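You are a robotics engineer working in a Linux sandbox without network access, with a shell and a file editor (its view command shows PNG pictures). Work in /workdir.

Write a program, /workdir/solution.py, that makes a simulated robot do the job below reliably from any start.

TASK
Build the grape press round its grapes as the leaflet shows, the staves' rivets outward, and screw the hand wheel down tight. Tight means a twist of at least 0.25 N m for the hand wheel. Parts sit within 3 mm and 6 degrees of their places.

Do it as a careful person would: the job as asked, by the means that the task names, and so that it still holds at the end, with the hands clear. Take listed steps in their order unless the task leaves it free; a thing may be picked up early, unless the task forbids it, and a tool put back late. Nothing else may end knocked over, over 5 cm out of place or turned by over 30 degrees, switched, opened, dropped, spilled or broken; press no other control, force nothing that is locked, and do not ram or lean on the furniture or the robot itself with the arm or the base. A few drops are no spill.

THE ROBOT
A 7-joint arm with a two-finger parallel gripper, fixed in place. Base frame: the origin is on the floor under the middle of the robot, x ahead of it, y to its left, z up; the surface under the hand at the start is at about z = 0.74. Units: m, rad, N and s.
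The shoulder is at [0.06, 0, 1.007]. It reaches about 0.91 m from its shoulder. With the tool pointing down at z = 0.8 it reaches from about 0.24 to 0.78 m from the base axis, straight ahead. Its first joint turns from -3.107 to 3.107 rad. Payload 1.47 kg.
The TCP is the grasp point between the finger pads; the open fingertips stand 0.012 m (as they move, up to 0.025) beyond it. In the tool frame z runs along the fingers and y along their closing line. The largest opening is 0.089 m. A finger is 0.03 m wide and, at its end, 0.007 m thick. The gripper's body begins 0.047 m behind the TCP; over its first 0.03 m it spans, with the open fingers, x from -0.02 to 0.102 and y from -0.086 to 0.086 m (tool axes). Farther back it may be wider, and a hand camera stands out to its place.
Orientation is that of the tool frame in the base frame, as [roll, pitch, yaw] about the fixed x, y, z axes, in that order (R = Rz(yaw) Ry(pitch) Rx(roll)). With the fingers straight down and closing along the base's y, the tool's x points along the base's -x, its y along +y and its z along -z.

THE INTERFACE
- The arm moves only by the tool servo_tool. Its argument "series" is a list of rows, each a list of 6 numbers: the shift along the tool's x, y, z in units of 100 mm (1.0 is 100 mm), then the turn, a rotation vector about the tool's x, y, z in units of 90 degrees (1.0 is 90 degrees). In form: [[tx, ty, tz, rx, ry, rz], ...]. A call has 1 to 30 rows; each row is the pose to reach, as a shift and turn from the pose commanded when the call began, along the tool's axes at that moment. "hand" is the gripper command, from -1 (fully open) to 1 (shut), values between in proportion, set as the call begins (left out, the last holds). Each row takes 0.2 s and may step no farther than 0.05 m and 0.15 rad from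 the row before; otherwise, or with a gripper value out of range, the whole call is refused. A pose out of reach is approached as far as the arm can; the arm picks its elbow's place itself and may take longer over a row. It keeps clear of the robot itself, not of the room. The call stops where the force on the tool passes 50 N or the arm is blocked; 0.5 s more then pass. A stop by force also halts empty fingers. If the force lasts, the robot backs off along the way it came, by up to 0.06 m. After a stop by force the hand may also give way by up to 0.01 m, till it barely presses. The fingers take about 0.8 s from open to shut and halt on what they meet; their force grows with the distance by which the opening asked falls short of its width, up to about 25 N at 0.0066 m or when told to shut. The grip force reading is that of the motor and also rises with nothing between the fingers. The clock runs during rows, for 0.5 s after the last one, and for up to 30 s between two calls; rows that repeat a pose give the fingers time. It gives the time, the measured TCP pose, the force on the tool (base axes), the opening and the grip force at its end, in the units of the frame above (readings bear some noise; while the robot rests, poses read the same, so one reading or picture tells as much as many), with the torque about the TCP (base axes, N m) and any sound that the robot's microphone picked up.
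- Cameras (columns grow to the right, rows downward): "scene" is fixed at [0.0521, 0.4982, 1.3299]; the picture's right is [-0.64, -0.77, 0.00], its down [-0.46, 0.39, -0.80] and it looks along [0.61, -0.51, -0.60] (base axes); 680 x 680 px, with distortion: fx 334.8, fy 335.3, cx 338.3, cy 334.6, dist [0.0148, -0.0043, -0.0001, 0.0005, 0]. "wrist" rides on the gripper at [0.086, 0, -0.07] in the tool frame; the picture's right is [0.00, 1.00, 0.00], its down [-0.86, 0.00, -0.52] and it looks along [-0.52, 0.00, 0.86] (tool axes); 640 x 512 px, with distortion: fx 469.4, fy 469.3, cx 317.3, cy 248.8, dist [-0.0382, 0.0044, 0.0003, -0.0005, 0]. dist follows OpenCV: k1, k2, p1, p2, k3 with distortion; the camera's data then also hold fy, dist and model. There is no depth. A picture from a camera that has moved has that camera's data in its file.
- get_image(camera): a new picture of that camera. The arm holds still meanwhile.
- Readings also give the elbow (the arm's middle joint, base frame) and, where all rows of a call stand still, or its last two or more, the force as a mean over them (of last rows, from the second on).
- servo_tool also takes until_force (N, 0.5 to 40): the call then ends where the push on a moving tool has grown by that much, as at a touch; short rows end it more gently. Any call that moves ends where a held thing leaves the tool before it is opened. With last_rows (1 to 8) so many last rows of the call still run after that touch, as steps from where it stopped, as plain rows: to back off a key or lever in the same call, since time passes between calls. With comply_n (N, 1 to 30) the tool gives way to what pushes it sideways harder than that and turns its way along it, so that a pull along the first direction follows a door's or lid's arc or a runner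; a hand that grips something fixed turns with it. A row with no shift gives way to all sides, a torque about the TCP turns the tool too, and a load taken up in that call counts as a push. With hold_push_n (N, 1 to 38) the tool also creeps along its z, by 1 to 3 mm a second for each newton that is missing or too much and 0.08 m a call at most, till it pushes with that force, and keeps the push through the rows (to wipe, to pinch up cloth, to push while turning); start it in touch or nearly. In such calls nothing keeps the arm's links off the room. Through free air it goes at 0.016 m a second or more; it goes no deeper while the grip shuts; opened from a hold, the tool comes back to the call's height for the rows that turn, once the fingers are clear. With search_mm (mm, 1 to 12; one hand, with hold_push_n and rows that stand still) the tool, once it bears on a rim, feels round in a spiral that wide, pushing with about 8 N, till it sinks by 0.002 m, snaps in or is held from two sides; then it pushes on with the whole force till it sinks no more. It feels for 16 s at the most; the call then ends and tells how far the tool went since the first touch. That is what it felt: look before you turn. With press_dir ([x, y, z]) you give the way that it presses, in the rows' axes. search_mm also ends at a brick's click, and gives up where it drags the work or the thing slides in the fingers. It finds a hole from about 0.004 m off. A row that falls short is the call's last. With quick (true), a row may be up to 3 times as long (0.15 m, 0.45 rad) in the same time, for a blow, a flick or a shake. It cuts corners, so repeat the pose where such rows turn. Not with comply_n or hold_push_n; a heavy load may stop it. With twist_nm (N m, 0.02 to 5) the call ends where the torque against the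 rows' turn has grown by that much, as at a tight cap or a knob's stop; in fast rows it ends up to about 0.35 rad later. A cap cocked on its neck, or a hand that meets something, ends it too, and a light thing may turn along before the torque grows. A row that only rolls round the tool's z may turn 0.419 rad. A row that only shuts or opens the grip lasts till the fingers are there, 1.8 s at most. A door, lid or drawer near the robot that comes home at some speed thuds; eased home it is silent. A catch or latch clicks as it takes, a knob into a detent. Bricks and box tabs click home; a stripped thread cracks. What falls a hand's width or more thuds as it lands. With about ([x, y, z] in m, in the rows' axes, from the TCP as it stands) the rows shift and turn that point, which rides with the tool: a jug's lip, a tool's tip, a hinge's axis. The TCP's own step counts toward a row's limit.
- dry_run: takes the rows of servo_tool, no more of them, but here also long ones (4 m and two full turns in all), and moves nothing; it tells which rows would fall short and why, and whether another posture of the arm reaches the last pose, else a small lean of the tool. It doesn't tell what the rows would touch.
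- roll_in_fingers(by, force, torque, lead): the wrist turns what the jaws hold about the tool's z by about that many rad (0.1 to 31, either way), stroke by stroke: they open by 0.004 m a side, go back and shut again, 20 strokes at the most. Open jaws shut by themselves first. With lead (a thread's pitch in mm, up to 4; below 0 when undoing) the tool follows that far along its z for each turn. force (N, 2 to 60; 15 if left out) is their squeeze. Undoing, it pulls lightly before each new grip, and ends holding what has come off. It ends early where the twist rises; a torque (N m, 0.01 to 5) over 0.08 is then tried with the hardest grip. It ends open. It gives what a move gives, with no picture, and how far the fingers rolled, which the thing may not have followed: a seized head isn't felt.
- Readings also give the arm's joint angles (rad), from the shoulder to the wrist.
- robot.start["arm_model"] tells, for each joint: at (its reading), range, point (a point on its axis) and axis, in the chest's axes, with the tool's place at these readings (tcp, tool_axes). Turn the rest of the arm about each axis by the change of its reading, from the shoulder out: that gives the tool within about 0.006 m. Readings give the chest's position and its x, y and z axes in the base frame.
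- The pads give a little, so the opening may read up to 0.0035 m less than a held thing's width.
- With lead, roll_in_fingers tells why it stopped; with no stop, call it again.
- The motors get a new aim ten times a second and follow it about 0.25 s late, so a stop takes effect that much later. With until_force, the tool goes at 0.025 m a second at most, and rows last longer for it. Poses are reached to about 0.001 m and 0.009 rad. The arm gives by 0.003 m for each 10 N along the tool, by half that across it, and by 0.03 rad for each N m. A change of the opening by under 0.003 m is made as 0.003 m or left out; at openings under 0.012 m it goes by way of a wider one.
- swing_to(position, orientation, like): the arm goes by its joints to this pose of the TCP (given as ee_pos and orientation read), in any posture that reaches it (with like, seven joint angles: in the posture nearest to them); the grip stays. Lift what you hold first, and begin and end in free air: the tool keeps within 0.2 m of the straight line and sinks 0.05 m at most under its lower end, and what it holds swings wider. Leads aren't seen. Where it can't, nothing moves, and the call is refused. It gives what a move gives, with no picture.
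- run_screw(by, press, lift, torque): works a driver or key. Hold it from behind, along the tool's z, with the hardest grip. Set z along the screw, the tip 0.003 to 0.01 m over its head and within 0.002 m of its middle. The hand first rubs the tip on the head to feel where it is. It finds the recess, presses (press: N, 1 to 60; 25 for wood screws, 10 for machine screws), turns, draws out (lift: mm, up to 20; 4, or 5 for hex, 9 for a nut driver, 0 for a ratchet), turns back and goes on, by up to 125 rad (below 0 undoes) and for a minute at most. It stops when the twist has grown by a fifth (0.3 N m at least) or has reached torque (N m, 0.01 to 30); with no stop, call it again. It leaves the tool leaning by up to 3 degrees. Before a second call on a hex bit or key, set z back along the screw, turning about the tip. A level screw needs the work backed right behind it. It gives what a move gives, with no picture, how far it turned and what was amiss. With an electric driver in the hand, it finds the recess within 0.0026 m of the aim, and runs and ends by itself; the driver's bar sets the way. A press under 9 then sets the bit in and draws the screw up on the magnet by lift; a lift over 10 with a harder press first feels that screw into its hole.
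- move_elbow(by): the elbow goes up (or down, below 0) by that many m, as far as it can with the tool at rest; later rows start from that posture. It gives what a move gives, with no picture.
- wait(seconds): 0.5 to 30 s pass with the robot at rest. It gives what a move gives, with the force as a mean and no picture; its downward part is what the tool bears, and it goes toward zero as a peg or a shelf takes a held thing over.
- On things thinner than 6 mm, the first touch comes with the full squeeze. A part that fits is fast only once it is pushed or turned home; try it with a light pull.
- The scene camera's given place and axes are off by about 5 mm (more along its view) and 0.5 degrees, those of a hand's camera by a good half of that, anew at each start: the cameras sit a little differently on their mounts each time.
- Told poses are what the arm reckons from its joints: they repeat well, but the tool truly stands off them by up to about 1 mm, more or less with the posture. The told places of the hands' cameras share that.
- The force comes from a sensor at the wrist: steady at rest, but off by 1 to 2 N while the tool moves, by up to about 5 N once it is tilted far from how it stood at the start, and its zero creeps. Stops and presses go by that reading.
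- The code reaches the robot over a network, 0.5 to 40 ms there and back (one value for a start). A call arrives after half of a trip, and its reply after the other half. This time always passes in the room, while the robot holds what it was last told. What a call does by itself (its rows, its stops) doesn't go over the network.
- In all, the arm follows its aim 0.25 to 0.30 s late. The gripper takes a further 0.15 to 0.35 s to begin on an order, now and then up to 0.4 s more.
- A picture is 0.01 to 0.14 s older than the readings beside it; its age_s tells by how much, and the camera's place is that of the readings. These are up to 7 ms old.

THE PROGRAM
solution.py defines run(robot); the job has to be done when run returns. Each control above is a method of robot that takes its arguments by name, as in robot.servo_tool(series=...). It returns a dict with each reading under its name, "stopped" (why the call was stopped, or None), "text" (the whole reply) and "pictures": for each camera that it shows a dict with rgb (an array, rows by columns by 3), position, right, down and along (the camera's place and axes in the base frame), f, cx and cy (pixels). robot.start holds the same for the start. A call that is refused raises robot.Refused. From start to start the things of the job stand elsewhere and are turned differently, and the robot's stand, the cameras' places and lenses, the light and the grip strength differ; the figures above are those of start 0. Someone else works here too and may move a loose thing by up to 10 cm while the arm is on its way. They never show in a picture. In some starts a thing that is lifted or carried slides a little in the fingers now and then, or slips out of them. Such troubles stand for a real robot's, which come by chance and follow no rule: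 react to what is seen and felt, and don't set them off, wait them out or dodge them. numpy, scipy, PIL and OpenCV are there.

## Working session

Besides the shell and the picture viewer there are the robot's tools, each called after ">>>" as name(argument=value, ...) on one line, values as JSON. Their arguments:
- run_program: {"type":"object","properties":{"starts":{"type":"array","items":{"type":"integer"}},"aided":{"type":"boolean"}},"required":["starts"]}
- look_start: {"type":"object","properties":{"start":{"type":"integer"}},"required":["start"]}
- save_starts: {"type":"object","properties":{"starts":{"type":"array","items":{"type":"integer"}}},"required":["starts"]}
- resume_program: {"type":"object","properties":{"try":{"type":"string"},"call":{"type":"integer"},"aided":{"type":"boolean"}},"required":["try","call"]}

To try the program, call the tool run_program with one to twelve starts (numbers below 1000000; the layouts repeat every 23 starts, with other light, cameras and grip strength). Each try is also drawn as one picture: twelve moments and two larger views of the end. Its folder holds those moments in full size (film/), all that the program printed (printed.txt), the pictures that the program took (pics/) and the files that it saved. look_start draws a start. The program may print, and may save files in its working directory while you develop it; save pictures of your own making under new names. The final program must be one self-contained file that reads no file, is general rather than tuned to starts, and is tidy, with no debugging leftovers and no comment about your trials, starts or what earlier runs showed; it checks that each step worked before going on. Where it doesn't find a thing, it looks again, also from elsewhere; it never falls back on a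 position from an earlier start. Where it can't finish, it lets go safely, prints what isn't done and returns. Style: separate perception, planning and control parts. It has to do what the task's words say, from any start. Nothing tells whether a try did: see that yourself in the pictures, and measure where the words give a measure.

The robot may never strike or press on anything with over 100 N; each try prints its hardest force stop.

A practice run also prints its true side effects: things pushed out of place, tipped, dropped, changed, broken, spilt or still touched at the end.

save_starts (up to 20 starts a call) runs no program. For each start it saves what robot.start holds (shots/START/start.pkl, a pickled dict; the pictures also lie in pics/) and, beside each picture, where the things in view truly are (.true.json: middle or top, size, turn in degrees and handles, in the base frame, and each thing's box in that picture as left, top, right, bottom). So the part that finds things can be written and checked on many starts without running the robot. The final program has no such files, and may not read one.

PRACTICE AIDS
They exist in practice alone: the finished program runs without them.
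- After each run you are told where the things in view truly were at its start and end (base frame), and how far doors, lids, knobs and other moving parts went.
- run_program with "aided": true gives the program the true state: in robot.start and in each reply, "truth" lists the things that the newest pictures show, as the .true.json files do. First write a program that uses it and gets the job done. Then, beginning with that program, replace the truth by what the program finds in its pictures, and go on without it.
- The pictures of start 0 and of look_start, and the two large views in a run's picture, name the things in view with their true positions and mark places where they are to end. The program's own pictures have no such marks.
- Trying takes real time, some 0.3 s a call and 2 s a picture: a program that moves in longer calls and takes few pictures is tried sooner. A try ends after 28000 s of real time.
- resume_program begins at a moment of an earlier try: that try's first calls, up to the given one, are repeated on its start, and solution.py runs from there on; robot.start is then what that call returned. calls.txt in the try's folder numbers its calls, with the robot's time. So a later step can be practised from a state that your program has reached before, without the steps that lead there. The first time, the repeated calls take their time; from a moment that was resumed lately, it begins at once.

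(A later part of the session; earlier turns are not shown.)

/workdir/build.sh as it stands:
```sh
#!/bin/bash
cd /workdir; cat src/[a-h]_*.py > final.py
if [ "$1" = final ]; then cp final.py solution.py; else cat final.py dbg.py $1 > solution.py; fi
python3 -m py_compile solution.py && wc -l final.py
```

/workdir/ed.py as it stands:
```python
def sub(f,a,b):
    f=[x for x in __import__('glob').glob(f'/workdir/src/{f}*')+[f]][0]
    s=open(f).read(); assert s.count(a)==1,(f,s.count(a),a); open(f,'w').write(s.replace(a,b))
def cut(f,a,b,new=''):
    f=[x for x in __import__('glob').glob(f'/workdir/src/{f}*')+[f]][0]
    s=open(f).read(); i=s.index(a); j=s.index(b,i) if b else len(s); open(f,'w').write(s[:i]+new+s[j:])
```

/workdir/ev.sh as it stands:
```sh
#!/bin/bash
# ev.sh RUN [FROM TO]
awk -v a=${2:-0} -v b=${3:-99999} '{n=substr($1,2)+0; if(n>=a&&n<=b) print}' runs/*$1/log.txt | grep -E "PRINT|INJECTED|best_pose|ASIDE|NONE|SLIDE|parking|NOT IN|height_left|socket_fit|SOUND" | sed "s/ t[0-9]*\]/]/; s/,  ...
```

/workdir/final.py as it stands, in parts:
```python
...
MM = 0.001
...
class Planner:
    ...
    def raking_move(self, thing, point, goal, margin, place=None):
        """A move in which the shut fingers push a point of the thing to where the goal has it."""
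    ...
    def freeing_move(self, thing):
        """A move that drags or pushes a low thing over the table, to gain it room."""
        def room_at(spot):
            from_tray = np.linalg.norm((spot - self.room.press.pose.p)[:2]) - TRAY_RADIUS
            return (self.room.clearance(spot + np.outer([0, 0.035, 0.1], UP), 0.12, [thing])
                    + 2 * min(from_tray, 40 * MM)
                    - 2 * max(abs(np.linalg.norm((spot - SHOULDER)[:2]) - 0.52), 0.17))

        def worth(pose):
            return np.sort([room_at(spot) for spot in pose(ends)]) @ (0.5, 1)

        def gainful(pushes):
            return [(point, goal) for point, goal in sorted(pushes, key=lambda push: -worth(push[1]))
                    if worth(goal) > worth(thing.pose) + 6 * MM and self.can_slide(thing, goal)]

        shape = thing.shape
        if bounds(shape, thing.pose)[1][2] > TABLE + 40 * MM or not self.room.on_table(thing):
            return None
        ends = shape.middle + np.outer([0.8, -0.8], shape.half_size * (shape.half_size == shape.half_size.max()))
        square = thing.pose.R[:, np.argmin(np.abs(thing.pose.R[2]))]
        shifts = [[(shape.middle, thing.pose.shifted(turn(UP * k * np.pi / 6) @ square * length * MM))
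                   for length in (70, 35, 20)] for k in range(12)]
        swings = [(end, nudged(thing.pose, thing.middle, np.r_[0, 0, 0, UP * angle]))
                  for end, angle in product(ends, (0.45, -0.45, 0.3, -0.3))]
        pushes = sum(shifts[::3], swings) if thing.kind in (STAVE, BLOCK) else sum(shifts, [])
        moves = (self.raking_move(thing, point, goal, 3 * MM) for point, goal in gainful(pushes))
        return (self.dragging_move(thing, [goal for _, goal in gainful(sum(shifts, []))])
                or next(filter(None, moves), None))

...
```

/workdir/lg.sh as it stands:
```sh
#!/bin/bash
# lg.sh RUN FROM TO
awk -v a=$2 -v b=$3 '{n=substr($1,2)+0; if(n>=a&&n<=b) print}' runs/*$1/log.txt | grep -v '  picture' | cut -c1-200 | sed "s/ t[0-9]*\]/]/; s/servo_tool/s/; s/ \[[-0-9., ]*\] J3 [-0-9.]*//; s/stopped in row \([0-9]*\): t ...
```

```bash
cd /workdir; python3 - <<'E'
from ed import *
sub('e_','''        moves = (self.raking_move(thing, point, goal, 3 * MM) for point, goal in gainful(pushes))
''','''        moves = (self.raking_move(thing, point, goal, margin)
                 for margin, (point, goal) in product((3 * MM, 1 * MM), gainful(pushes)))
''')
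E
./build.sh
```

```text
2518 final.py
```

>>> run_program(starts=[177,178,179,180,181,182,183,184,185,186,187,188], aided=true)

```text
start 177: the program ran to its end; ended at 868 s after 492 calls; force stops 0; side effects: none; picture: runs/036_start177/film.png
truly, at the start (base frame, m): oak stave middle [0.618, 0.187, 0.807], turned 105.0 degrees; oak stave middle [0.631, 0.139, 0.807], turned 105.0 degrees; oak stave middle [0.644, 0.091, 0.807], turned 105.0 degrees; oak stave middle [0.674, 0.203, 0.807], turned 105.0 degrees; oak stave middle [0.687, 0.154, 0.807], turned 105.0 degrees; oak stave middle [0.7, 0.106, 0.807], turned 105.0 degrees; oak stave middle [0.605, -0.202, 0.807], turned -83.0 degrees; oak stave middle [0.611, -0.251, 0.807], turned -83.0 degrees; oak stave middle [0.618, -0.301, 0.807], turned -83.0 degrees; oak stave middle [0.663, -0.195, 0.807], turned -83.0 degrees; oak stave middle [0.669, -0.244, 0.807], turned -83.0 degrees; oak stave middle [0.675, -0.294, 0.807], turned -83.0 degrees; press hoop middle [0.443, 0.149, 0.748], turned 96.0 degrees; half plate middle [0.438, -0.147, 0.758], turned 133.0 degrees; dark block middle [0.758, -0.224, 0.752], turned -100.0 degrees; half plate middle [0.465, -0.339, 0.758], turned 68.0 degrees
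truly, at the end (base frame, m): oak stave middle [0.505, -0.014, 0.749], turned 160.0 degrees; oak stave middle [0.6, 0.02, 0.831], turned 90.0 degrees; oak stave middle [0.566, 0.01, 0.831], turned 120.0 degrees; oak stave middle [0.66, -0.016, 0.831], turned 30.0 degrees; oak stave middle [0.635, 0.01, 0.831], turned 60.0 degrees; oak stave middle [0.54, -0.015, 0.831], turned 150.0 degrees; oak stave middle [0.6, -0.119, 0.831], turned -90.0 degrees; oak stave middle [0.565, -0.11, 0.831], turned -120.0 degrees; oak stave middle [0.54, -0.085, 0.831], turned -150.0 degrees; oak stave middle [0.635, -0.11, 0.831], turned -60.0 degrees; oak stave middle [0.66, -0.084, 0.831], turned -30.0 degrees; oak stave middle [0.531, -0.05, 0.831], turned -180.0 degrees; press hoop middle [0.443, 0.149, 0.748], turned 96.0 degrees; half plate middle [0.438, -0.147, 0.758], turned 133.0 degrees; dark block middle [0.758, -0.224, 0.752], turned -100.0 degrees; half plate middle [0.465, -0.339, 0.758], turned 68.0 degrees
[85] stave: the part left the fingers
[196] stave: it isn't where it was seen
[362] looking round: there is no clear path
[365] looking round: there is no clear path
[492] Not done: stave, hoop, half plate, dark block, cross block, washer, hand wheel.

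start 178: the program ran to its end; ended at 928 s after 519 calls; force stops 0; side effects: none; picture: runs/036_start178/film.png
truly, at the start (base frame, m): oak stave middle [0.574, 0.206, 0.807], turned 118.0 degrees; oak stave middle [0.598, 0.162, 0.807], turned 118.0 degrees; oak stave middle [0.622, 0.118, 0.807], turned 118.0 degrees; oak stave middle [0.625, 0.233, 0.807], turned 118.0 degrees; oak stave middle [0.649, 0.189, 0.807], turned 118.0 degrees; oak stave middle [0.673, 0.145, 0.807], turned 118.0 degrees; oak stave middle [0.612, -0.17, 0.807], turned -102.0 degrees; oak stave middle [0.602, -0.219, 0.807], turned -102.0 degrees; oak stave middle [0.592, -0.268, 0.807], turned -102.0 degrees; oak stave middle [0.669, -0.181, 0.807], turned -102.0 degrees; oak stave middle [0.659, -0.23, 0.807], turned -102.0 degrees; oak stave middle [0.649, -0.279, 0.807], turned -102.0 degrees; press hoop middle [0.71, 0.443, 0.748], turned 110.0 degrees; half plate middle [0.456, 0.143, 0.758], turned -20.0 degrees; dark block middle [0.763, -0.251, 0.752], turned 35.0 degrees; half plate middle [0.459, -0.282, 0.758], turned -70.0 degrees
truly, at the end (base frame, m): oak stave middle [0.6, 0.069, 0.831], turned 90.0 degrees; oak stave middle [0.565, 0.06, 0.831], turned 120.0 degrees; oak stave middle [0.635, 0.06, 0.831], turned 59.0 degrees; oak stave middle [0.54, 0.035, 0.831], turned 150.0 degrees; oak stave middle [0.66, 0.035, 0.831], turned 31.0 degrees; oak stave middle [0.53, 0.001, 0.831], turned -180.0 degrees; oak stave middle [0.6, -0.069, 0.831], turned -90.0 degrees; oak stave middle [0.565, -0.06, 0.831], turned -120.0 degrees; oak stave middle [0.635, -0.059, 0.831], turned -60.0 degrees; oak stave middle [0.54, -0.035,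 0.831], turned -150.0 degrees; oak stave middle [0.66, -0.034, 0.831], turned -30.0 degrees; oak stave middle [0.669, 0.0, 0.831], turned 0.0 degrees; press hoop middle [0.6, 0.001, 0.864], turned 91.0 degrees; half plate middle [0.456, 0.143, 0.758], turned -20.0 degrees; dark block middle [0.763, -0.251, 0.752], turned 35.0 degrees; half plate middle [0.459, -0.282, 0.758], turned -70.0 degrees
[257] hoop: it sits askew in the fingers
[516] no hoop was found
[519] Not done: hoop, half plate, dark block, cross block, washer, hand wheel.

start 179: the program ran to its end; ended at 891 s after 390 calls; force stops 0; side effects: none; picture: runs/036_start179/film.png
truly, at the start (base frame, m): oak stave middle [0.526, 0.228, 0.807], turned 109.0 degrees; oak stave middle [0.543, 0.181, 0.807], turned 109.0 degrees; oak stave middle [0.559, 0.134, 0.807], turned 109.0 degrees; oak stave middle [0.581, 0.247, 0.807], turned 109.0 degrees; oak stave middle [0.598, 0.2, 0.807], turned 109.0 degrees; oak stave middle [0.614, 0.153, 0.807], turned 109.0 degrees; oak stave middle [0.505, -0.224, 0.807], turned -89.0 degrees; oak stave middle [0.506, -0.274, 0.807], turned -89.0 degrees; oak stave middle [0.507, -0.324, 0.807], turned -89.0 degrees; oak stave middle [0.563, -0.224, 0.807], turned -89.0 degrees; oak stave middle [0.564, -0.274, 0.807], turned -89.0 degrees; oak stave middle [0.565, -0.324, 0.807], turned -89.0 degrees; press hoop middle [0.363, 0.175, 0.748], turned -99.0 degrees; half plate middle [0.313, -0.178, 0.758], turned -13.0 degrees; dark block middle [0.432, -0.435, 0.752], turned -22.0 degrees; half plate middle [0.36, -0.33, 0.758], turned -104.0 degrees
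truly, at the end (base frame, m): oak stave middle [0.535, 0.01, 0.831], turned 61.0 degrees; oak stave middle [0.5, 0.02, 0.831], turned 90.0 degrees; oak stave middle [0.465, 0.01, 0.831], turned 120.0 degrees; oak stave middle [0.569, -0.05, 0.831], turned 0.0 degrees; oak stave middle [0.56, -0.015, 0.831], turned 30.0 degrees; oak stave middle [0.44, -0.015, 0.831], turned 150.0 degrees; oak stave middle [0.5, -0.118, 0.831], turned -90.0 degrees; oak stave middle [0.465, -0.11, 0.831], turned -120.0 degrees; oak stave middle [0.44, -0.085, 0.831], turned -150.0 degrees; oak stave middle [0.536, -0.111, 0.831], turned -60.0 degrees; oak stave middle [0.561, -0.085, 0.831], turned -30.0 degrees; oak stave middle [0.431, -0.05, 0.831], turned -179.0 degrees; press hoop middle [0.501, -0.05, 0.864], turned -90.0 degrees; half plate middle [0.502, -0.08, 0.864], turned -90.0 degrees; dark block middle [0.477, -0.051, 0.874], turned -90.0 degrees; half plate middle [0.5, -0.019, 0.864], turned 90.0 degrees
[390] The press is built and tight.

start 180: the program ran to its end; ended at 926 s after 401 calls; force stops 0; side effects: none; picture: runs/036_start180/film.png
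truly, at the start (base frame, m): oak stave middle [0.632, 0.226, 0.807], turned 76.0 degrees; oak stave middle [0.62, 0.178, 0.807], turned 76.0 degrees; oak stave middle [0.608, 0.13, 0.807], turned 76.0 degrees; oak stave middle [0.688, 0.212, 0.807], turned 76.0 degrees; oak stave middle [0.676, 0.164, 0.807], turned 76.0 degrees; oak stave middle [0.664, 0.115, 0.807], turned 76.0 degrees; oak stave middle [0.612, -0.134, 0.807], turned -105.0 degrees; oak stave middle [0.6, -0.183, 0.807], turned -105.0 degrees; oak stave middle [0.587, -0.231, 0.807], turned -105.0 degrees; oak stave middle [0.668, -0.149, 0.807], turned -105.0 degrees; oak stave middle [0.656, -0.197, 0.807], turned -105.0 degrees; oak stave middle [0.643, -0.246, 0.807], turned -105.0 degrees; press hoop middle [0.426, 0.254, 0.748], turned -82.0 degrees; half plate middle [0.382, -0.139, 0.758], turned 92.0 degrees; dark block middle [0.391, -0.416, 0.752], turned -131.0 degrees; half plate middle [0.465, -0.3, 0.758], turned 110.0 degrees
truly, at the end (base frame, m): oak stave middle [0.585, 0.06, 0.831], turned 60.0 degrees; oak stave middle [0.515, 0.061, 0.831], turned 120.0 degrees; oak stave middle [0.55, 0.07, 0.831], turned 90.0 degrees; oak stave middle [0.481, 0.0, 0.831], turned -179.0 degrees; oak stave middle [0.61, 0.035, 0.831], turned 30.0 degrees; oak stave middle [0.49, 0.035, 0.831], turned 150.0 degrees; oak stave middle [0.55, -0.069, 0.831], turned -91.0 degrees; oak stave middle [0.515, -0.06, 0.831], turned -120.0 degrees; oak stave middle [0.585, -0.059, 0.831], turned -60.0 degrees; oak stave middle [0.49, -0.034, 0.831], turned -150.0 degrees; oak stave middle [0.61, -0.035, 0.831], turned -30.0 degrees; oak stave middle [0.619, 0.001, 0.831], turned 0.0 degrees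; press hoop middle [0.55, 0.001, 0.864], turned -91.0 degrees; half plate middle [0.551, 0.032, 0.864], turned 90.0 degrees; dark block middle [0.575, 0.001, 0.874], turned 90.0 degrees; half plate middle [0.55, -0.029, 0.864], turned -90.0 degrees
[401] The press is built and tight.

start 181: the program ran to its end; ended at 900 s after 405 calls; force stops 0; side effects: none; picture: runs/036_start181/film.png
truly, at the start (base frame, m): oak stave middle [0.603, 0.301, 0.807], turned 99.0 degrees; oak stave middle [0.61, 0.252, 0.807], turned 99.0 degrees; oak stave middle [0.618, 0.202, 0.807], turned 99.0 degrees; oak stave middle [0.66, 0.31, 0.807], turned 99.0 degrees; oak stave middle [0.668, 0.261, 0.807], turned 99.0 degrees; oak stave middle [0.675, 0.211, 0.807], turned 99.0 degrees; oak stave middle [0.607, -0.071, 0.807], turned -76.0 degrees; oak stave middle [0.619, -0.12, 0.807], turned -76.0 degrees; oak stave middle [0.631, -0.168, 0.807], turned -76.0 degrees; oak stave middle [0.664, -0.057, 0.807], turned -76.0 degrees; oak stave middle [0.676, -0.106, 0.807], turned -76.0 degrees; oak stave middle [0.687, -0.154, 0.807], turned -76.0 degrees; press hoop middle [0.462, 0.286, 0.748], turned 100.0 degrees; half plate middle [0.458, -0.054, 0.758], turned 155.0 degrees; dark block middle [0.626, -0.332, 0.752], turned 128.0 degrees; half plate middle [0.423, -0.477, 0.758], turned -19.0 degrees
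truly, at the end (base frame, m): oak stave middle [0.635, 0.11, 0.831], turned 60.0 degrees; oak stave middle [0.565, 0.111, 0.831], turned 120.0 degrees; oak stave middle [0.6, 0.12, 0.831], turned 90.0 degrees; oak stave middle [0.53, 0.05, 0.831], turned 180.0 degrees; oak stave middle [0.66, 0.085, 0.831], turned 30.0 degrees; oak stave middle [0.54, 0.085, 0.831], turned 150.0 degrees; oak stave middle [0.6, -0.019, 0.831], turned -90.0 degrees; oak stave middle [0.566, -0.01, 0.831], turned -120.0 degrees; oak stave middle [0.634, -0.01, 0.831], turned -60.0 degrees; oak stave middle [0.66, 0.016, 0.831], turned -30.0 degrees; oak stave middle [0.54, 0.015, 0.831], turned -149.0 degrees; oak stave middle [0.669, 0.05, 0.831], turned 0.0 degrees; press hoop middle [0.599, 0.052, 0.864], turned 89.0 degrees; half plate middle [0.6, 0.08, 0.864], turned 90.0 degrees; dark block middle [0.624, 0.049, 0.874], turned -90.0 degrees; half plate middle [0.6, 0.019, 0.864], turned -90.0 degrees
[405] The press is built and tight.

start 182: the program ran to its end; ended at 961 s after 430 calls; force stops 0; side effects: none; picture: runs/036_start182/film.png
truly, at the start (base frame, m): oak stave middle [0.649, 0.321, 0.807], turned 100.0 degrees; oak stave middle [0.658, 0.272, 0.807], turned 100.0 degrees; oak stave middle [0.667, 0.222, 0.807], turned 100.0 degrees; oak stave middle [0.706, 0.331, 0.807], turned 100.0 degrees; oak stave middle [0.715, 0.282, 0.807], turned 100.0 degrees; oak stave middle [0.724, 0.233, 0.807], turned 100.0 degrees; oak stave middle [0.609, -0.136, 0.807], turned -90.0 degrees; oak stave middle [0.61, -0.186, 0.807], turned -90.0 degrees; oak stave middle [0.61, -0.236, 0.807], turned -90.0 degrees; oak stave middle [0.667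, -0.136, 0.807], turned -90.0 degrees; oak stave middle [0.668, -0.186, 0.807], turned -90.0 degrees; oak stave middle [0.668, -0.236, 0.807], turned -90.0 degrees; press hoop middle [0.49, 0.274, 0.748], turned 71.0 degrees; half plate middle [0.455, -0.127, 0.758], turned 154.0 degrees; dark block middle [0.783, -0.307, 0.752], turned 89.0 degrees; half plate middle [0.428, -0.27, 0.758], turned 102.0 degrees
truly, at the end (base frame, m): oak stave middle [0.635, 0.06, 0.831], turned 60.0 degrees; oak stave middle [0.565, 0.061, 0.831], turned 120.0 degrees; oak stave middle [0.6, 0.07, 0.831], turned 91.0 degrees; oak stave middle [0.669, 0.0, 0.831], turned 0.0 degrees; oak stave middle [0.66, 0.035, 0.831], turned 30.0 degrees; oak stave middle [0.541, 0.035, 0.831], turned 150.0 degrees; oak stave middle [0.6, -0.069, 0.831], turned -90.0 degrees; oak stave middle [0.565, -0.06, 0.831], turned -120.0 degrees; oak stave middle [0.634, -0.06, 0.831], turned -61.0 degrees; oak stave middle [0.54, -0.035, 0.831], turned -150.0 degrees; oak stave middle [0.66, -0.034, 0.831], turned -30.0 degrees; oak stave middle [0.53, 0.0, 0.831], turned -180.0 degrees; press hoop middle [0.599, 0.002, 0.864], turned 89.0 degrees; half plate middle [0.602, 0.03, 0.864], turned 90.0 degrees; dark block middle [0.576, 0.0, 0.874], turned 90.0 degrees; half plate middle [0.6, -0.03, 0.864], turned -90.0 degrees
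[276] half plate: the fingers closed to 0 mm
[430] The press is built and tight.

start 183: the program ran to its end; ended at 927 s after 402 calls; force stops 0; side effects: none; picture: runs/036_start183/film.png
truly, at the start (base frame, m): oak stave middle [0.583, 0.24, 0.807], turned 100.0 degrees; oak stave middle [0.591, 0.19, 0.807], turned 100.0 degrees; oak stave middle [0.599, 0.141, 0.807], turned 100.0 degrees; oak stave middle [0.64, 0.249, 0.807], turned 100.0 degrees; oak stave middle [0.648, 0.2, 0.807], turned 100.0 degrees; oak stave middle [0.656, 0.151, 0.807], turned 100.0 degrees; oak stave middle [0.572, -0.145, 0.807], turned -82.0 degrees; oak stave middle [0.579, -0.194, 0.807], turned -82.0 degrees; oak stave middle [0.586, -0.244, 0.807], turned -82.0 degrees; oak stave middle [0.63, -0.137, 0.807], turned -82.0 degrees; oak stave middle [0.637, -0.187, 0.807], turned -82.0 degrees; oak stave middle [0.643, -0.236, 0.807], turned -82.0 degrees; press hoop middle [0.416, 0.251, 0.748], turned -171.0 degrees; half plate middle [0.363, -0.109, 0.758], turned 11.0 degrees; dark block middle [0.569, -0.49, 0.752], turned -39.0 degrees; half plate middle [0.508, -0.322, 0.758], turned -83.0 degrees
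truly, at the end (base frame, m): oak stave middle [0.585, 0.06, 0.831], turned 60.0 degrees; oak stave middle [0.515, 0.06, 0.831], turned 120.0 degrees; oak stave middle [0.55, 0.069, 0.831], turned 90.0 degrees; oak stave middle [0.619, 0.0, 0.831], turned 0.0 degrees; oak stave middle [0.61, 0.035, 0.831], turned 30.0 degrees; oak stave middle [0.49, 0.035, 0.831], turned 150.0 degrees; oak stave middle [0.55, -0.069, 0.831], turned -89.0 degrees; oak stave middle [0.516, -0.06, 0.831], turned -120.0 degrees; oak stave middle [0.585, -0.06, 0.831], turned -60.0 degrees; oak stave middle [0.49, -0.035, 0.831], turned -150.0 degrees; oak stave middle [0.61, -0.034, 0.831], turned -30.0 degrees; oak stave middle [0.481, 0.0, 0.831], turned 180.0 degrees; press hoop middle [0.549, 0.001, 0.864], turned 90.0 degrees; half plate middle [0.55, 0.03, 0.864], turned 90.0 degrees; dark block middle [0.525, 0.002, 0.874], turned -91.0 degrees; half plate middle [0.55, -0.03, 0.864], turned -89.0 degrees
[402] The press is built and tight.

start 184: the program ran to its end; ended at 941 s after 414 calls; force stops 0; side effects: none; picture: runs/036_start184/film.png
truly, at the start (base frame, m): oak stave middle [0.591, 0.344, 0.807], turned 85.0 degrees; oak stave middle [0.586, 0.294, 0.807], turned 85.0 degrees; oak stave middle [0.581, 0.244, 0.807], turned 85.0 degrees; oak stave middle [0.648, 0.339, 0.807], turned 85.0 degrees; oak stave middle [0.644, 0.289, 0.807], turned 85.0 degrees; oak stave middle [0.639, 0.239, 0.807], turned 85.0 degrees; oak stave middle [0.589, -0.093, 0.807], turned -107.0 degrees; oak stave middle [0.575, -0.141, 0.807], turned -107.0 degrees; oak stave middle [0.561, -0.189, 0.807], turned -107.0 degrees; oak stave middle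 [0.645, -0.11, 0.807], turned -107.0 degrees; oak stave middle [0.631, -0.158, 0.807], turned -107.0 degrees; oak stave middle [0.616, -0.206, 0.807], turned -107.0 degrees; press hoop middle [0.414, 0.199, 0.748], turned 106.0 degrees; half plate middle [0.374, -0.05, 0.758], turned 41.0 degrees; dark block middle [0.564, -0.414, 0.752], turned 132.0 degrees; half plate middle [0.449, -0.195, 0.758], turned -177.0 degrees
truly, at the end (base frame, m): oak stave middle [0.49, 0.085, 0.831], turned 150.0 degrees; oak stave middle [0.516, 0.11, 0.831], turned 120.0 degrees; oak stave middle [0.55, 0.119, 0.831], turned 90.0 degrees; oak stave middle [0.481, 0.05, 0.831], turned 180.0 degrees; oak stave middle [0.61, 0.084, 0.831], turned 30.0 degrees; oak stave middle [0.585, 0.11, 0.831], turned 60.0 degrees; oak stave middle [0.585, -0.009, 0.831], turned -60.0 degrees; oak stave middle [0.55, -0.019, 0.831], turned -90.0 degrees; oak stave middle [0.515, -0.011, 0.831], turned -120.0 degrees; oak stave middle [0.62, 0.05, 0.831], turned 0.0 degrees; oak stave middle [0.61, 0.015, 0.831], turned -30.0 degrees; oak stave middle [0.49, 0.015, 0.831], turned -150.0 degrees; press hoop middle [0.551, 0.051, 0.864], turned 89.0 degrees; half plate middle [0.55, 0.08, 0.864], turned 90.0 degrees; dark block middle [0.575, 0.051, 0.874], turned -90.0 degrees; half plate middle [0.55, 0.02, 0.864], turned -90.0 degrees
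[414] The press is built and tight.

start 185: the program ran to its end; ended at 967 s after 430 calls; force stops 0; side effects: none; picture: runs/036_start185/film.png
truly, at the start (base frame, m): oak stave middle [0.616, 0.283, 0.807], turned 87.0 degrees; oak stave middle [0.613, 0.234, 0.807], turned 87.0 degrees; oak stave middle [0.61, 0.184, 0.807], turned 87.0 degrees; oak stave middle [0.674, 0.28, 0.807], turned 87.0 degrees; oak stave middle [0.671, 0.23, 0.807], turned 87.0 degrees; oak stave middle [0.668, 0.18, 0.807], turned 87.0 degrees; oak stave middle [0.642, -0.196, 0.807], turned -76.0 degrees; oak stave middle [0.654, -0.245, 0.807], turned -76.0 degrees; oak stave middle [0.667, -0.293, 0.807], turned -76.0 degrees; oak stave middle [0.698, -0.182, 0.807], turned -76.0 degrees; oak stave middle [0.711, -0.23, 0.807], turned -76.0 degrees; oak stave middle [0.723, -0.279, 0.807], turned -76.0 degrees; press hoop middle [0.459, 0.271, 0.748], turned -80.0 degrees; half plate middle [0.437, -0.11, 0.758], turned -129.0 degrees; dark block middle [0.56, -0.235, 0.752], turned 134.0 degrees; half plate middle [0.422, -0.274, 0.758], turned -60.0 degrees
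truly, at the end (base frame, m): oak stave middle [0.635, 0.06, 0.831], turned 60.0 degrees; oak stave middle [0.566, 0.06, 0.831], turned 120.0 degrees; oak stave middle [0.6, 0.07, 0.831], turned 90.0 degrees; oak stave middle [0.53, 0.001, 0.831], turned -180.0 degrees; oak stave middle [0.66, 0.034, 0.831], turned 30.0 degrees; oak stave middle [0.54, 0.035, 0.831], turned 150.0 degrees; oak stave middle [0.6, -0.069, 0.831], turned -90.0 degrees; oak stave middle [0.566, -0.06, 0.831], turned -120.0 degrees; oak stave middle [0.54, -0.035, 0.831], turned -150.0 degrees; oak stave middle [0.635, -0.06, 0.831], turned -60.0 degrees; oak stave middle [0.66, -0.034, 0.831], turned -30.0 degrees; oak stave middle [0.669, 0.0, 0.831], turned 0.0 degrees; press hoop middle [0.601, 0.002, 0.864], turned -93.0 degrees; half plate middle [0.6, -0.031, 0.864], turned -90.0 degrees; dark block middle [0.625, 0.002, 0.874], turned -89.0 degrees; half plate middle [0.6, 0.031, 0.864], turned 90.0 degrees
[319] dark block: the fingers closed to 0 mm
[430] The press is built and tight.

start 186: the program ran to its end; ended at 917 s after 408 calls; force stops 0; side effects: none; picture: runs/036_start186/film.png
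truly, at the start (base frame, m): oak stave middle [0.582, 0.28, 0.807], turned 114.0 degrees; oak stave middle [0.602, 0.235, 0.807], turned 114.0 degrees; oak stave middle [0.622, 0.189, 0.807], turned 114.0 degrees; oak stave middle [0.635, 0.304, 0.807], turned 114.0 degrees; oak stave middle [0.655, 0.258, 0.807], turned 114.0 degrees; oak stave middle [0.675, 0.212, 0.807], turned 114.0 degrees; oak stave middle [0.537, -0.108, 0.807], turned -89.0 degrees; oak stave middle [0.538, -0.158, 0.807], turned -89.0 degrees; oak stave middle [0.538, -0.208, 0.807], turned -89.0 degrees; oak stave middle [0.595, -0.107, 0.807], turned -89.0 degrees; oak stave middle [0.596, -0.157, 0.807], turned -89.0 degrees; oak stave middle [0.596, -0.207, 0.807], turned -89.0 degrees; press hoop middle [0.43, 0.291, 0.748], turned -90.0 degrees; half plate middle [0.37, -0.023, 0.758], turned -118.0 degrees; dark block middle [0.408, -0.21, 0.752], turned -19.0 degrees; half plate middle [0.402, -0.134, 0.758], turned -96.0 degrees
truly, at the end (base frame, m): oak stave middle [0.515, 0.111, 0.831], turned 120.0 degrees; oak stave middle [0.55, 0.119, 0.831], turned 90.0 degrees; oak stave middle [0.585, 0.11, 0.831], turned 60.0 degrees; oak stave middle [0.61, 0.085, 0.831], turned 30.0 degrees; oak stave middle [0.49, 0.085, 0.831], turned 150.0 degrees; oak stave middle [0.481, 0.05, 0.831], turned -180.0 degrees; oak stave middle [0.55, -0.019, 0.831], turned -90.0 degrees; oak stave middle [0.516, -0.009, 0.831], turned -120.0 degrees; oak stave middle [0.585, -0.01, 0.831], turned -60.0 degrees; oak stave middle [0.609, 0.016, 0.831], turned -30.0 degrees; oak stave middle [0.49, 0.016, 0.831], turned -151.0 degrees; oak stave middle [0.619, 0.051, 0.831], turned 0.0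 degrees; press hoop middle [0.552, 0.052, 0.864], turned -93.0 degrees; half plate middle [0.55, 0.02, 0.864], turned -90.0 degrees; dark block middle [0.524, 0.051, 0.874], turned 90.0 degrees; half plate middle [0.55, 0.081, 0.864], turned 91.0 degrees
[408] The press is built and tight.

start 187: the program ran to its end; ended at 923 s after 409 calls; force stops 0; side effects: none; picture: runs/036_start187/film.png
truly, at the start (base frame, m): oak stave middle [0.583, 0.214, 0.807], turned 64.0 degrees; oak stave middle [0.561, 0.169, 0.807], turned 64.0 degrees; oak stave middle [0.539, 0.124, 0.807], turned 64.0 degrees; oak stave middle [0.635, 0.188, 0.807], turned 64.0 degrees; oak stave middle [0.613, 0.143, 0.807], turned 64.0 degrees; oak stave middle [0.591, 0.099, 0.807], turned 64.0 degrees; oak stave middle [0.53, -0.225, 0.807], turned -70.0 degrees; oak stave middle [0.547, -0.272, 0.807], turned -70.0 degrees; oak stave middle [0.564, -0.319, 0.807], turned -70.0 degrees; oak stave middle [0.585, -0.206, 0.807], turned -70.0 degrees; oak stave middle [0.602, -0.253, 0.807], turned -70.0 degrees; oak stave middle [0.619, -0.3, 0.807], turned -70.0 degrees; press hoop middle [0.328, 0.227, 0.748], turned -99.0 degrees; half plate middle [0.345, -0.133, 0.758], turned 130.0 degrees; dark block middle [0.301, -0.332, 0.752], turned -122.0 degrees; half plate middle [0.407, -0.325, 0.758], turned 175.0 degrees
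truly, at the end (base frame, m): oak stave middle [0.56, -0.016, 0.831], turned 30.0 degrees; oak stave middle [0.466, 0.01, 0.831], turned 120.0 degrees; oak stave middle [0.5, 0.02, 0.831], turned 90.0 degrees; oak stave middle [0.569, -0.05, 0.831], turned 0.0 degrees; oak stave middle [0.44, -0.015, 0.831], turned 150.0 degrees; oak stave middle [0.535, 0.01, 0.831], turned 60.0 degrees; oak stave middle [0.5, -0.118, 0.831], turned -91.0 degrees; oak stave middle [0.466, -0.109, 0.831], turned -120.0 degrees; oak stave middle [0.44, -0.084, 0.831], turned -150.0 degrees; oak stave middle [0.535, -0.109, 0.831], turned -60.0 degrees; oak stave middle [0.561, -0.085, 0.831], turned -30.0 degrees; oak stave middle [0.43, -0.05, 0.831], turned -179.0 degrees; press hoop middle [0.501, -0.047, 0.864], turned -93.0 degrees; half plate middle [0.499, -0.02, 0.864], turned 90.0 degrees; dark block middle [0.475, -0.051, 0.874], turned -90.0 degrees; half plate middle [0.5, -0.08, 0.864], turned -90.0 degrees
[300] dark block: the fingers closed to 0 mm
[409] The press is built and tight.

start 188: the program ran to its end; ended at 988 s after 447 calls; force stops 0; side effects: none; picture: runs/036_start188/film.png
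truly, at the start (base frame, m): oak stave middle [0.495, 0.426, 0.807], turned 99.0 degrees; oak stave middle [0.502, 0.376, 0.807], turned 99.0 degrees; oak stave middle [0.51, 0.327, 0.807], turned 99.0 degrees; oak stave middle [0.552, 0.435, 0.807], turned 99.0 degrees; oak stave middle [0.56, 0.385, 0.807], turned 99.0 degrees; oak stave middle [0.567, 0.336, 0.807], turned 99.0 degrees; oak stave middle [0.535, 0.085, 0.807], turned -89.0 degrees; oak stave middle [0.536, 0.035, 0.807], turned -89.0 degrees; oak stave middle [0.536, -0.015, 0.807], turned -89.0 degrees; oak stave middle [0.593, 0.086, 0.807], turned -89.0 degrees; oak stave middle [0.594, 0.036, 0.807], turned -89.0 degrees; oak stave middle [0.594, -0.014, 0.807], turned -89.0 degrees; press hoop middle [0.326, 0.443, 0.748], turned -163.0 degrees; half plate middle [0.341, 0.088, 0.758], turned 94.0 degrees; dark block middle [0.351, -0.195, 0.752], turned -64.0 degrees; half plate middle [0.359, -0.024, 0.758], turned 84.0 degrees
truly, at the end (base frame, m): oak stave middle [0.534, 0.261, 0.831], turned 60.0 degrees; oak stave middle [0.44, 0.235, 0.831], turned 150.0 degrees; oak stave middle [0.465, 0.26, 0.831], turned 120.0 degrees; oak stave middle [0.56, 0.235, 0.831], turned 31.0 degrees; oak stave middle [0.431, 0.2, 0.831], turned -180.0 degrees; oak stave middle [0.5, 0.269, 0.831], turned 90.0 degrees; oak stave middle [0.56, 0.166, 0.831], turned -30.0 degrees; oak stave middle [0.5, 0.131, 0.831], turned -90.0 degrees; oak stave middle [0.535, 0.14, 0.831], turned -60.0 degrees; oak stave middle [0.44, 0.165, 0.831], turned -150.0 degrees; oak stave middle [0.569, 0.2, 0.831], turned 0.0 degrees; oak stave middle [0.466, 0.14, 0.831], turned -120.0 degrees; press hoop middle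 [0.501, 0.202, 0.864], turned 92.0 degrees; half plate middle [0.499, 0.169, 0.864], turned -90.0 degrees; dark block middle [0.474, 0.203, 0.874], turned 89.0 degrees; half plate middle [0.5, 0.233, 0.864], turned 91.0 degrees
[274] half plate: the fingers closed to 0 mm
[447] The press is built and tight.
```

```bash
cd /workdir; cat acc.py; python3 acc.py 036; ./ev.sh 036_start177; ./ev.sh 036_start178
```

```text
import pickle,glob,sys,numpy as np
for d in sorted(sum((glob.glob(f'runs/{r}*') for r in sys.argv[1:]),[])):
    V=pickle.load(open(d+'/views.pkl','rb'))
    T=[v['truth'] for v in V if v['truth'] and len(v['truth'])>=16]
    if not T: continue
    T=T[-1];est=V[-1]['things'][0][1]
    S=np.array([t['centre'] for t in T if 'stave' in t['name']]);c=S.mean(0)
    r=np.linalg.norm((S-c)[:,:2],axis=1)*1e3
    out=f"{d[5:]} est-c {((est-c)[:2]*1e3).round(1)} stave r {r.min():.1f}..{r.max():.1f} z {np.ptp(S[:,2])*1e3:.0f} tilt {max(t['tilt'] for t in T if 'stave' in t['name'])}"
    for t in T:
        if 'stave' in t['name']: continue
        p=(np.array(t['centre'])-c)[:2]*1e3
        if 'plate' in t['name']: p[1]-=np.sign(p[1])*30.4
        if 'block' in t['name']: p[0]-=np.sign(p[0])*25
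        out+=f" | {t['name'][-5:]} {p.round(1)} {t['yaw']:.0f}"
    print(out)
036_start177 est-c [14.4 -3. ] stave r 55.5..87.8 z 82 tilt 91 |  hoop [-143.4  195.9] 96 | plate [-148.4  -69.7] 133 | block [ 146.6 -177.1] -100 | plate [-121.4 -261.7] 68
036_start178 est-c [-0.5  1.8] stave r 68.8..69.9 z 0 tilt 1 |  hoop [0.1 0.7] 91 | plate [-143.9  112.4] -20 | block [ 138.1 -251.2] 35 | plate [-140.9 -251.8] -70
036_start179 est-c [ 0.7 -0.7] stave r 68.1..70.8 z 0 tilt 2 |  hoop [ 0.8 -0.1] -90 | plate [1.8 0.3] -90 | block [ 1.8 -1.1] -90 | plate [-0.2  0.5] 90
036_start180 est-c [-0.7  0.3] stave r 69.0..70.0 z 0 tilt 0 |  hoop [0.  0.6] -91 | plate [1.  1.2] 90 | block [0.  0.6] 90 | plate [0. 1.] -90
036_start181 est-c [-0.9 -1.6] stave r 69.1..70.1 z 0 tilt 1 |  hoop [-0.9  1.8] 89 | plate [ 0.1 -0.6] 90 | block [-0.9 -1.2] -90 | plate [ 0.1 -0.8] -90
036_start182 est-c [ 0.7 -0.7] stave r 68.4..70.1 z 0 tilt 1 |  hoop [-0.9  1.7] 89 | plate [ 2.1 -0.6] 90 | block [ 1.1 -0.3] 90 | plate [0.1 0.1] -90
036_start183 est-c [1.3 0.2] stave r 68.9..69.6 z 0 tilt 0 |  hoop [-1.1  0.9] 90 | plate [-0.1 -0.5] 90 | block [-0.1  1.9] -91 | plate [-0.1  0.3] -89
036_start184 est-c [0.4 0. ] stave r 68.4..70.3 z 0 tilt 1 |  hoop [0.8 1.1] 89 | plate [-0.2 -0.3] 90 | block [-0.2  1.1] -90 | plate [-0.2  0.5] -90
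036_start185 est-c [-0.2  0.6] stave r 68.8..70.1 z 0 tilt 0 |  hoop [0.9 1.8] -93 | plate [-0.1 -0.8] -90 | block [-0.1  1.8] -89 | plate [-0.1  0.4] 90
036_start186 est-c [-0.8  0.5] stave r 68.3..70.0 z 0 tilt 2 |  hoop [2.  1.6] -93 | plate [ 0. -0.] -90 | block [-1.   0.6] 90 | plate [0.  0.2] 91
036_start187 est-c [-1.   0.5] stave r 68.3..70.4 z 0 tilt 1 |  hoop [0.8 2.7] -93 | plate [-1.2 -0.7] 90 | block [-0.2 -1.3] -90 | plate [-0.2  0.1] -90
036_start188 est-c [-1.3  0.6] stave r 68.8..69.7 z 0 tilt 1 |  hoop [1.  1.8] 92 | plate [-1.  -0.8] -90 | block [-1.   2.8] 89 | plate [-0.   2.4] 91
[85] PRINT stave: the part left the fingers
[122] best_pose stave (578.0,75.9,11.3,149.4,t89.2) | T d[0.4,-0.2,-0.4] yaw -176.0 tilt 90
[122] note_place stave NOT IN PLACE
[122] stave from (578.0,75.9,11.3,149.4,t89.2) lean 0.38 roll 2.1 open 0 to (526.3,28.7,10.3,149.4,t89.2) ASIDESLIDE
[128] stave from (577.6,76.4,11.3,150.1,t89.2) lean 0.38 roll 2.1 open 0 to (526.5,28.5,10.3,150.1,t89.2) ASIDESLIDE
[132] stave from (526.5,28.5,10.3,150.1,t89.2) lean 0.80 roll 0.1 open 0 to (475.5,-19.4,9.3,150.1,t89.2) ASIDESLIDE
[156] best_pose stave (533.9,32.8,12.7,-3.0,t86.4) | T d[0.2,-0.0,0.2] yaw 160.0 tilt 91
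[175] best_pose stave NONE
[196] PRINT stave: it isn't where it was seen
[362] PRINT looking round: there is no clear path
[367] best_pose stave NONE
[370] PRINT looking round: there is no clear path
[379] best_pose stave NONE
[423] PRINT looking round: there is no clear path
[423] best_pose stave NONE
[426] PRINT looking round: there is no clear path
[426] best_pose stave NONE
[429] PRINT looking round: there is no clear path
[438] best_pose stave NONE
[481] PRINT looking round: there is no clear path
[486] best_pose stave NONE
[489] PRINT looking round: there is no clear path
[489] best_pose stave NONE
[489] PRINT no stave was found
[492] PRINT Not done: stave,hoop,half plate,dark block,cross block,washer,hand wheel.
[257] PRINT hoop: it sits askew in the fingers
[257] parking_move hoop NONE
[278] best_pose hoop NONE
[516] PRINT no hoop was found
[519] PRINT Not done: hoop,half plate,dark block,cross block,washer,hand wheel.
```

```bash
cd /workdir; grep -h "seat_pose hoop" runs/03[1356]*/log.txt | sed 's/ t[0-9]*\]/]/; s/, /,/g; s/ [0-9.]*s$//; s/seat_pose hoop//; s/truth press hoop//' | head -60; ./lg.sh 036_start187 238 262;  ./lg.sh 036_start178 240 262
```

```text
[248]  n1 fit 0.47 d[-0.2,0.5,-0.0]r[0.0,-0.0,-0.3] |  d[0.9,-0.5,-0.0] yaw 90.0 tilt 0
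[242]  n1 fit 0.45 d[-0.9,1.7,0.0]r[0.0,0.0,0.1] |  d[0.5,-0.6,0.0] yaw -90.0 tilt 0
[247]  n1 fit 0.55 d[0.2,2.5,0.0]r[-0.0,0.0,-0.8] |  d[1.1,-0.6,0.0] yaw 89.0 tilt 0
[272]  n1 fit 0.55 d[-2.0,-1.2,0.0]r[-0.0,0.0,2.4] |  d[-0.6,0.3,0.0] yaw 92.0 tilt 0
[243]  n1 fit 0.44 d[-0.8,-3.1,0.0]r[0.0,0.0,0.1] |  d[0.7,0.1,0.0] yaw 90.0 tilt 0
[241]  n1 fit 0.42 d[-0.3,0.1,0.0]r[0.0,0.0,-0.5] |  d[1.3,0.8,0.0] yaw 90.0 tilt 0
[250]  n1 fit 0.37 d[0.0,-1.2,0.0]r[0.0,0.0,0.9] |  d[0.1,-2.4,0.0] yaw 91.0 tilt 0
[268]  n1 fit 0.49 d[0.7,1.3,0.0]r[-0.0,0.0,-1.3] |  d[-0.9,-0.0,0.0] yaw 89.0 tilt 0
[242]  n1 fit 0.35 d[-0.4,-3.2,-0.0]r[0.0,-0.0,1.5] |  d[1.0,-1.2,-0.0] yaw 92.0 tilt 0
[248]  n3 fit 0.46 d[0.6,0.4,0.0]r[-0.0,-0.0,0.0] |  d[1.6,-0.8,-0.0] yaw 92.0 tilt 0
[245]  n1 fit 0.47 d[-0.0,0.8,0.0]r[-0.0,0.0,-0.3] |  d[0.3,-0.3,0.0] yaw -90.0 tilt 0
[239]  n1 fit 0.44 d[0.3,0.1,0.0]r[-0.0,0.0,-0.3] |  d[-0.9,-0.5,0.0] yaw -90.0 tilt 0
[237]  n1 fit 0.44 d[-0.9,1.3,0.0]r[-0.0,0.0,-1.6] |  d[0.5,0.4,0.0] yaw 88.0 tilt 0
[384]  n1 fit 0.53 d[0.0,0.6,0.0]r[-0.0,0.0,-0.3] |  d[-0.4,0.0,0.0] yaw 90.0 tilt 0
[332]  n1 fit 0.51 d[3.8,-1.8,0.0]r[-0.0,0.0,-2.8] |  d[-0.7,-0.1,0.0] yaw 87.0 tilt 0
[338]  n3 fit 0.51 d[-0.0,-0.0,0.0]r[-0.0,0.0,-0.0] |  d[-0.7,-0.1,0.0] yaw 87.0 tilt 0
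[348]  n1 fit 0.48 d[0.1,0.3,0.0]r[0.0,-0.0,-0.4] |  d[-1.4,-0.0,0.0] yaw 90.0 tilt 0
[254]  n1 fit 0.44 d[-2.3,3.1,0.0]r[-0.0,-0.0,1.5] |  d[0.1,-0.9,0.0] yaw 91.0 tilt 0
[260]  n3 fit 0.48 d[0.0,0.3,0.0]r[-0.0,-0.0,-0.0] |  d[0.2,-0.5,0.0] yaw 91.0 tilt 0
[270]  n1 fit 0.58 d[-0.2,0.7,-0.0]r[0.0,0.0,0.5] |  d[0.3,0.7,-0.0] yaw 91.0 tilt 0
[387]  n1 fit 0.50 d[3.3,-1.6,0.0]r[-0.0,0.0,-1.3] |  d[-1.5,-1.4,0.0] yaw 89.0 tilt 0
[393]  n3 fit 0.43 d[0.5,0.1,0.0]r[0.0,-0.0,-0.1] |  d[-0.9,-1.3,0.0] yaw 89.0 tilt 0
[404]  n1 fit 0.61 d[0.5,0.6,0.0]r[-0.0,0.0,0.3] |  d[-0.3,-2.3,0.0] yaw 90.0 tilt 0
[365]  n1 fit 0.47 d[-0.1,0.2,0.0]r[-0.0,-0.0,-0.5] |  d[1.1,-0.3,0.0] yaw 89.0 tilt 0
[351]  n1 fit 0.47 d[-1.3,-0.9,0.0]r[-0.0,-0.0,0.8] |  d[0.0,0.3,0.0] yaw -89.0 tilt 0
[416]  n1 fit 0.47 d[-0.0,0.4,0.0]r[-0.0,0.0,-0.5] |  d[0.4,-0.7,0.0] yaw -91.0 tilt 0
[260]  n1 fit 0.49 d[0.7,0.1,0.0]r[-0.0,0.0,-0.1] |  d[0.2,0.7,0.0] yaw -90.0 tilt 0
[427]  n1 fit 0.44 d[-0.5,0.2,0.0]r[-0.0,0.0,-0.0] |  d[-0.1,-0.7,0.0] yaw 90.0 tilt 0
[347]  n1 fit 0.46 d[-0.3,1.2,0.0]r[-0.0,0.0,-0.9] |  d[-0.0,0.3,0.0] yaw -91.0 tilt 0
[389]  n1 fit 0.47 d[-1.3,1.6,0.0]r[-0.0,0.0,-1.7] |  d[0.1,1.2,0.0] yaw -92.0 tilt 0
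[329]  n1 fit 0.53 d[0.7,0.9,0.0]r[-0.0,0.0,-3.8] |  d[-0.9,0.8,0.0] yaw 86.0 tilt 0
[353]  n1 fit 0.42 d[0.1,-0.3,0.0]r[0.0,0.0,0.5] |  d[-0.6,-0.7,0.0] yaw 91.0 tilt 0
[387]  n1 fit 0.42 d[-0.4,1.8,0.0]r[0.0,0.0,-2.3] |  d[1.0,-0.3,0.0] yaw 88.0 tilt 0
[421]  n1 fit 0.38 d[-0.3,0.1,0.0]r[0.0,0.0,-1.2] |  d[0.6,0.3,0.0] yaw 89.0 tilt 0
[261]  n1 fit 0.42 d[1.0,-0.4,0.0]r[-0.0,0.0,0.3] |  d[0.8,-0.9,0.0] yaw -90.0 tilt 0
[269]  n1 fit 0.54 d[-0.0,1.0,0.0]r[-0.0,0.0,-0.6] |  d[-0.8,0.7,0.0] yaw -91.0 tilt 0
[262]  n1 fit 0.43 d[-1.0,1.5,0.0]r[-0.0,0.0,-0.5] |  d[-1.0,-1.8,0.0] yaw 89.0 tilt 0
[255]  n1 fit 0.50 d[-1.2,0.9,0.0]r[-0.0,0.0,-0.7] |  d[0.5,-1.6,0.0] yaw 89.0 tilt 0
[254]  n1 fit 0.45 d[-0.5,0.5,-0.0]r[-0.0,0.0,0.4] |  d[1.9,-0.2,-0.0] yaw 90.0 tilt 0
[261]  n1 fit 0.46 d[0.4,0.7,0.0]r[-0.0,0.0,-1.2] |  d[-0.0,-0.3,0.0] yaw 89.0 tilt 0
[266]  n1 fit 0.48 d[0.5,1.7,0.0]r[-0.0,0.0,-2.8] |  d[-0.6,0.4,0.0] yaw -93.0 tilt 0
[264]  n1 fit 0.39 d[2.1,2.0,0.0]r[-0.0,-0.0,-3.0] |  d[-0.7,1.0,0.0] yaw -93.0 tilt 0
[263]  n1 fit 0.42 d[0.8,2.4,0.0]r[-0.0,0.0,-3.4] |  d[-0.9,0.2,0.0] yaw -93.0 tilt 0
[268]  n1 fit 0.40 d[0.8,0.8,0.0]r[0.0,0.0,1.6] |  d[-1.5,0.5,0.0] yaw 92.0 tilt 0
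[238] s 22 {h-1.0} (544.5,-54.4,296.4,-6.6,t7.0) w88.7 F [-0.1,-0.4,0.0] 
[239] s 2 {} (545.0,-54.3,292.9,-6.5,t7.0) w88.7 F [0.1,-0.2,0.2] 
[241] s 14 {h-1.0} (490.1,-117.5,293.1,-98.1,t0.2) w88.7 F [0.1,0.0,0.2] 
[242] s 2 {} (489.8,-117.2,285.6,-98.0,t0.2) w88.7 F [0.0,0.0,0.3] 
[244] s 2 {} (489.3,-117.0,295.6,-98.0,t0.2) w88.7 F [-0.1,-0.4,0.0] 
[245] s 9 {h-1.0} (474.3,-66.8,296.0,-143.9,t11.5) w88.7 F [0.1,0.2,-0.2] 
[246] next_move hoop from (327.1,227.7,0.0,80.8,t0.0) lean 0.00 roll 0.5 open 24 to (499.2,-49.2,116.0,90.1,t0.0) drop 30 
[247] s 24 {h0.47} (312.8,288.0,295.2,14.6,t0.8) w23.6 F [0.0,-0.1,0.1] 
[248] s 2 {h0.47} (300.6,297.3,296.2,20.4,t0.1) w23.6 F [0.0,-0.1,0.0] 
[249] s 6 {} (301.1,297.9,97.4,20.4,t0.0) w23.6 F [0.1,-0.2,0.0] 
[250] near hoop 0.60 d[-2.1,0.0,0.0]r[0.0,0.0,0.0]
[250] refine hoop (327.2,227.6,0.0,81.1,t0.0) fit 0.64 d[2.3,-0.0,0.0]r[0.0,0.0,0.2]
[250] next_move hoop from (327.2,227.6,0.0,81.1,t0.0) lean 0.00 roll 0.5 open 24 to (499.2,-49.2,116.0,90.1,t0.0) drop 30 
[251] s 2 {h0.47} (300.5,297.3,97.5,21.4,t0.1) w23.6 F [0.0,-0.1,0.1] 
[252] s 16 {uf5.0} (300.4,298.1,27.0,21.4,t0.1) w23.6 F [-0.1,0.0,0.2] 
[253] s 3 {h1.0} (300.5,298.0,27.0,21.4,t0.0) w5.3 F [0.2,-0.4,0.2] 
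[254] s 5 {uf15.0} (299.9,298.2,48.6,21.4,t0.3) w5.3 F [-0.1,0.0,-2.3] 
[255] s 13 {} (299.2,298.4,259.8,21.4,t0.3) w5.3 F [0.1,0.0,-2.2] 
[256] s 20 {} (461.9,15.9,261.0,30.2,t0.3) w5.3 F [0.0,-0.1,-2.3] 
[257] s 5 {} (461.4,16.1,199.7,30.7,t0.2) w5.3 F [0.1,-0.2,-2.3] 
[258] hold_seen hoop d[-0.4,-0.5,-0.2]r[0.1,0.1,-0.3]
[259] s 2 {} (462.7,15.5,184.0,30.2,t0.4) w5.3 F [0.0,0.0,-2.2] 
[260] s 3 {uf5.0} (462.8,15.8,172.7,30.2,t0.4) w5.3 F [-0.1,-0.1,-2.1] 
[260] lower left -0.1
[261] s 3 {h0.66} (462.7,15.8,172.7,30.3,t0.4) w14.8 F [0.1,0.0,-0.2] 
[262] s 3 {} (462.8,15.4,262.7,30.2,t0.3) w14.8 F [0.2,-0.1,0.1] 
[241] s 14 {h-1.0} (598.0,-67.2,292.3,-91.4,t0.2) w88.8 F [0.6,-0.1,-0.6] 
[242] s 2 {} (596.9,-66.6,286.3,-91.3,t0.2) w88.8 F [0.1,0.1,-0.7] 
[244] s 2 {} (596.8,-66.5,296.6,-91.3,t0.2) w88.8 F [0.2,0.1,-0.6] 
[245] s 9 {h-1.0} (577.1,-19.0,295.6,-137.3,t11.4) w88.8 F [0.1,-0.1,-0.8] 
[246] next_move hoop from (708.9,444.6,0.0,110.4,t0.0) lean 0.00 roll 1.3 open 24 to (599.4,2.0,116.0,90.2,t0.0) drop 30 
[247] s 17 {h0.47} (610.6,355.0,293.1,-39.6,t0.4) w23.5 F [0.5,0.1,-0.8] 
[248] s 6 {} (662.0,386.6,97.6,-39.6,t0.1) w23.5 F [0.3,-0.1,-0.4] 
[249] near hoop 0.57 d[0.0,0.0,0.0]r[0.0,0.0,0.0]
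[249] refine hoop (709.5,445.1,0.0,110.4,t0.0) fit 0.63 d[0.6,0.5,0.0]r[0.0,0.0,0.0]
[249] next_move hoop from (709.5,445.1,0.0,110.4,t0.0) lean 0.00 roll 1.3 open 24 to (599.4,2.0,116.0,90.2,t0.0) drop 30 
[250] s 2 {h0.47} (661.8,388.0,97.7,-39.6,t0.1) w23.5 F [0.5,0.0,-0.6] 
[251] s 16 {uf5.0} (662.3,388.3,27.5,-39.6,t0.3) w23.5 F [0.3,-0.4,-0.5] 
[252] s 3 {h1.0} (662.2,388.0,27.3,-39.7,t0.2) w5.1 F [0.6,-0.8,-0.4] 
[253] s 5 {uf15.0} (661.8,388.2,49.3,-39.6,t0.0) w5.1 F [0.2,0.1,-2.9] 
[254] s 13 {} (622.8,364.0,259.7,-39.6,t0.2) w5.1 F [0.5,-0.1,-2.9] 
[255] s 27 {} (535.1,-35.3,261.7,-59.9,t0.1) w5.1 F [0.4,-0.2,-3.0] 
[256] s 5 {} (535.9,-35.7,199.5,-59.9,t0.3) w5.1 F [0.3,-0.2,-2.9] 
[257] hold_seen hoop d[0.8,-0.2,-5.2]r[-0.5,2.9,-0.1]
[257] PRINT hoop: it sits askew in the fingers
[257] parking_move hoop NONE
[258] s 30 {uf5.0} (536.5,-35.1,170.8,-59.9,t0.2) w5.1 F [0.2,-0.4,-3.0] touch9
[259] s 3 {h0.66} (536.5,-35.2,171.2,-59.9,t0.3) w14.9 F [0.2,-0.5,-0.1] 
[260] s 6 {} (535.9,-35.2,231.5,-59.9,t0.3) w14.9 F [0.4,0.1,-0.9] 
[261] s 4 {} (535.5,-34.8,346.7,-59.9,t0.3) w14.9 F [0.7,-0.2,-1.0] 
[262] s 13 {h-1.0} (574.3,0.8,346.0,0.1,t28.6) w88.8 F [0.4,0.0,-0.6] 
```

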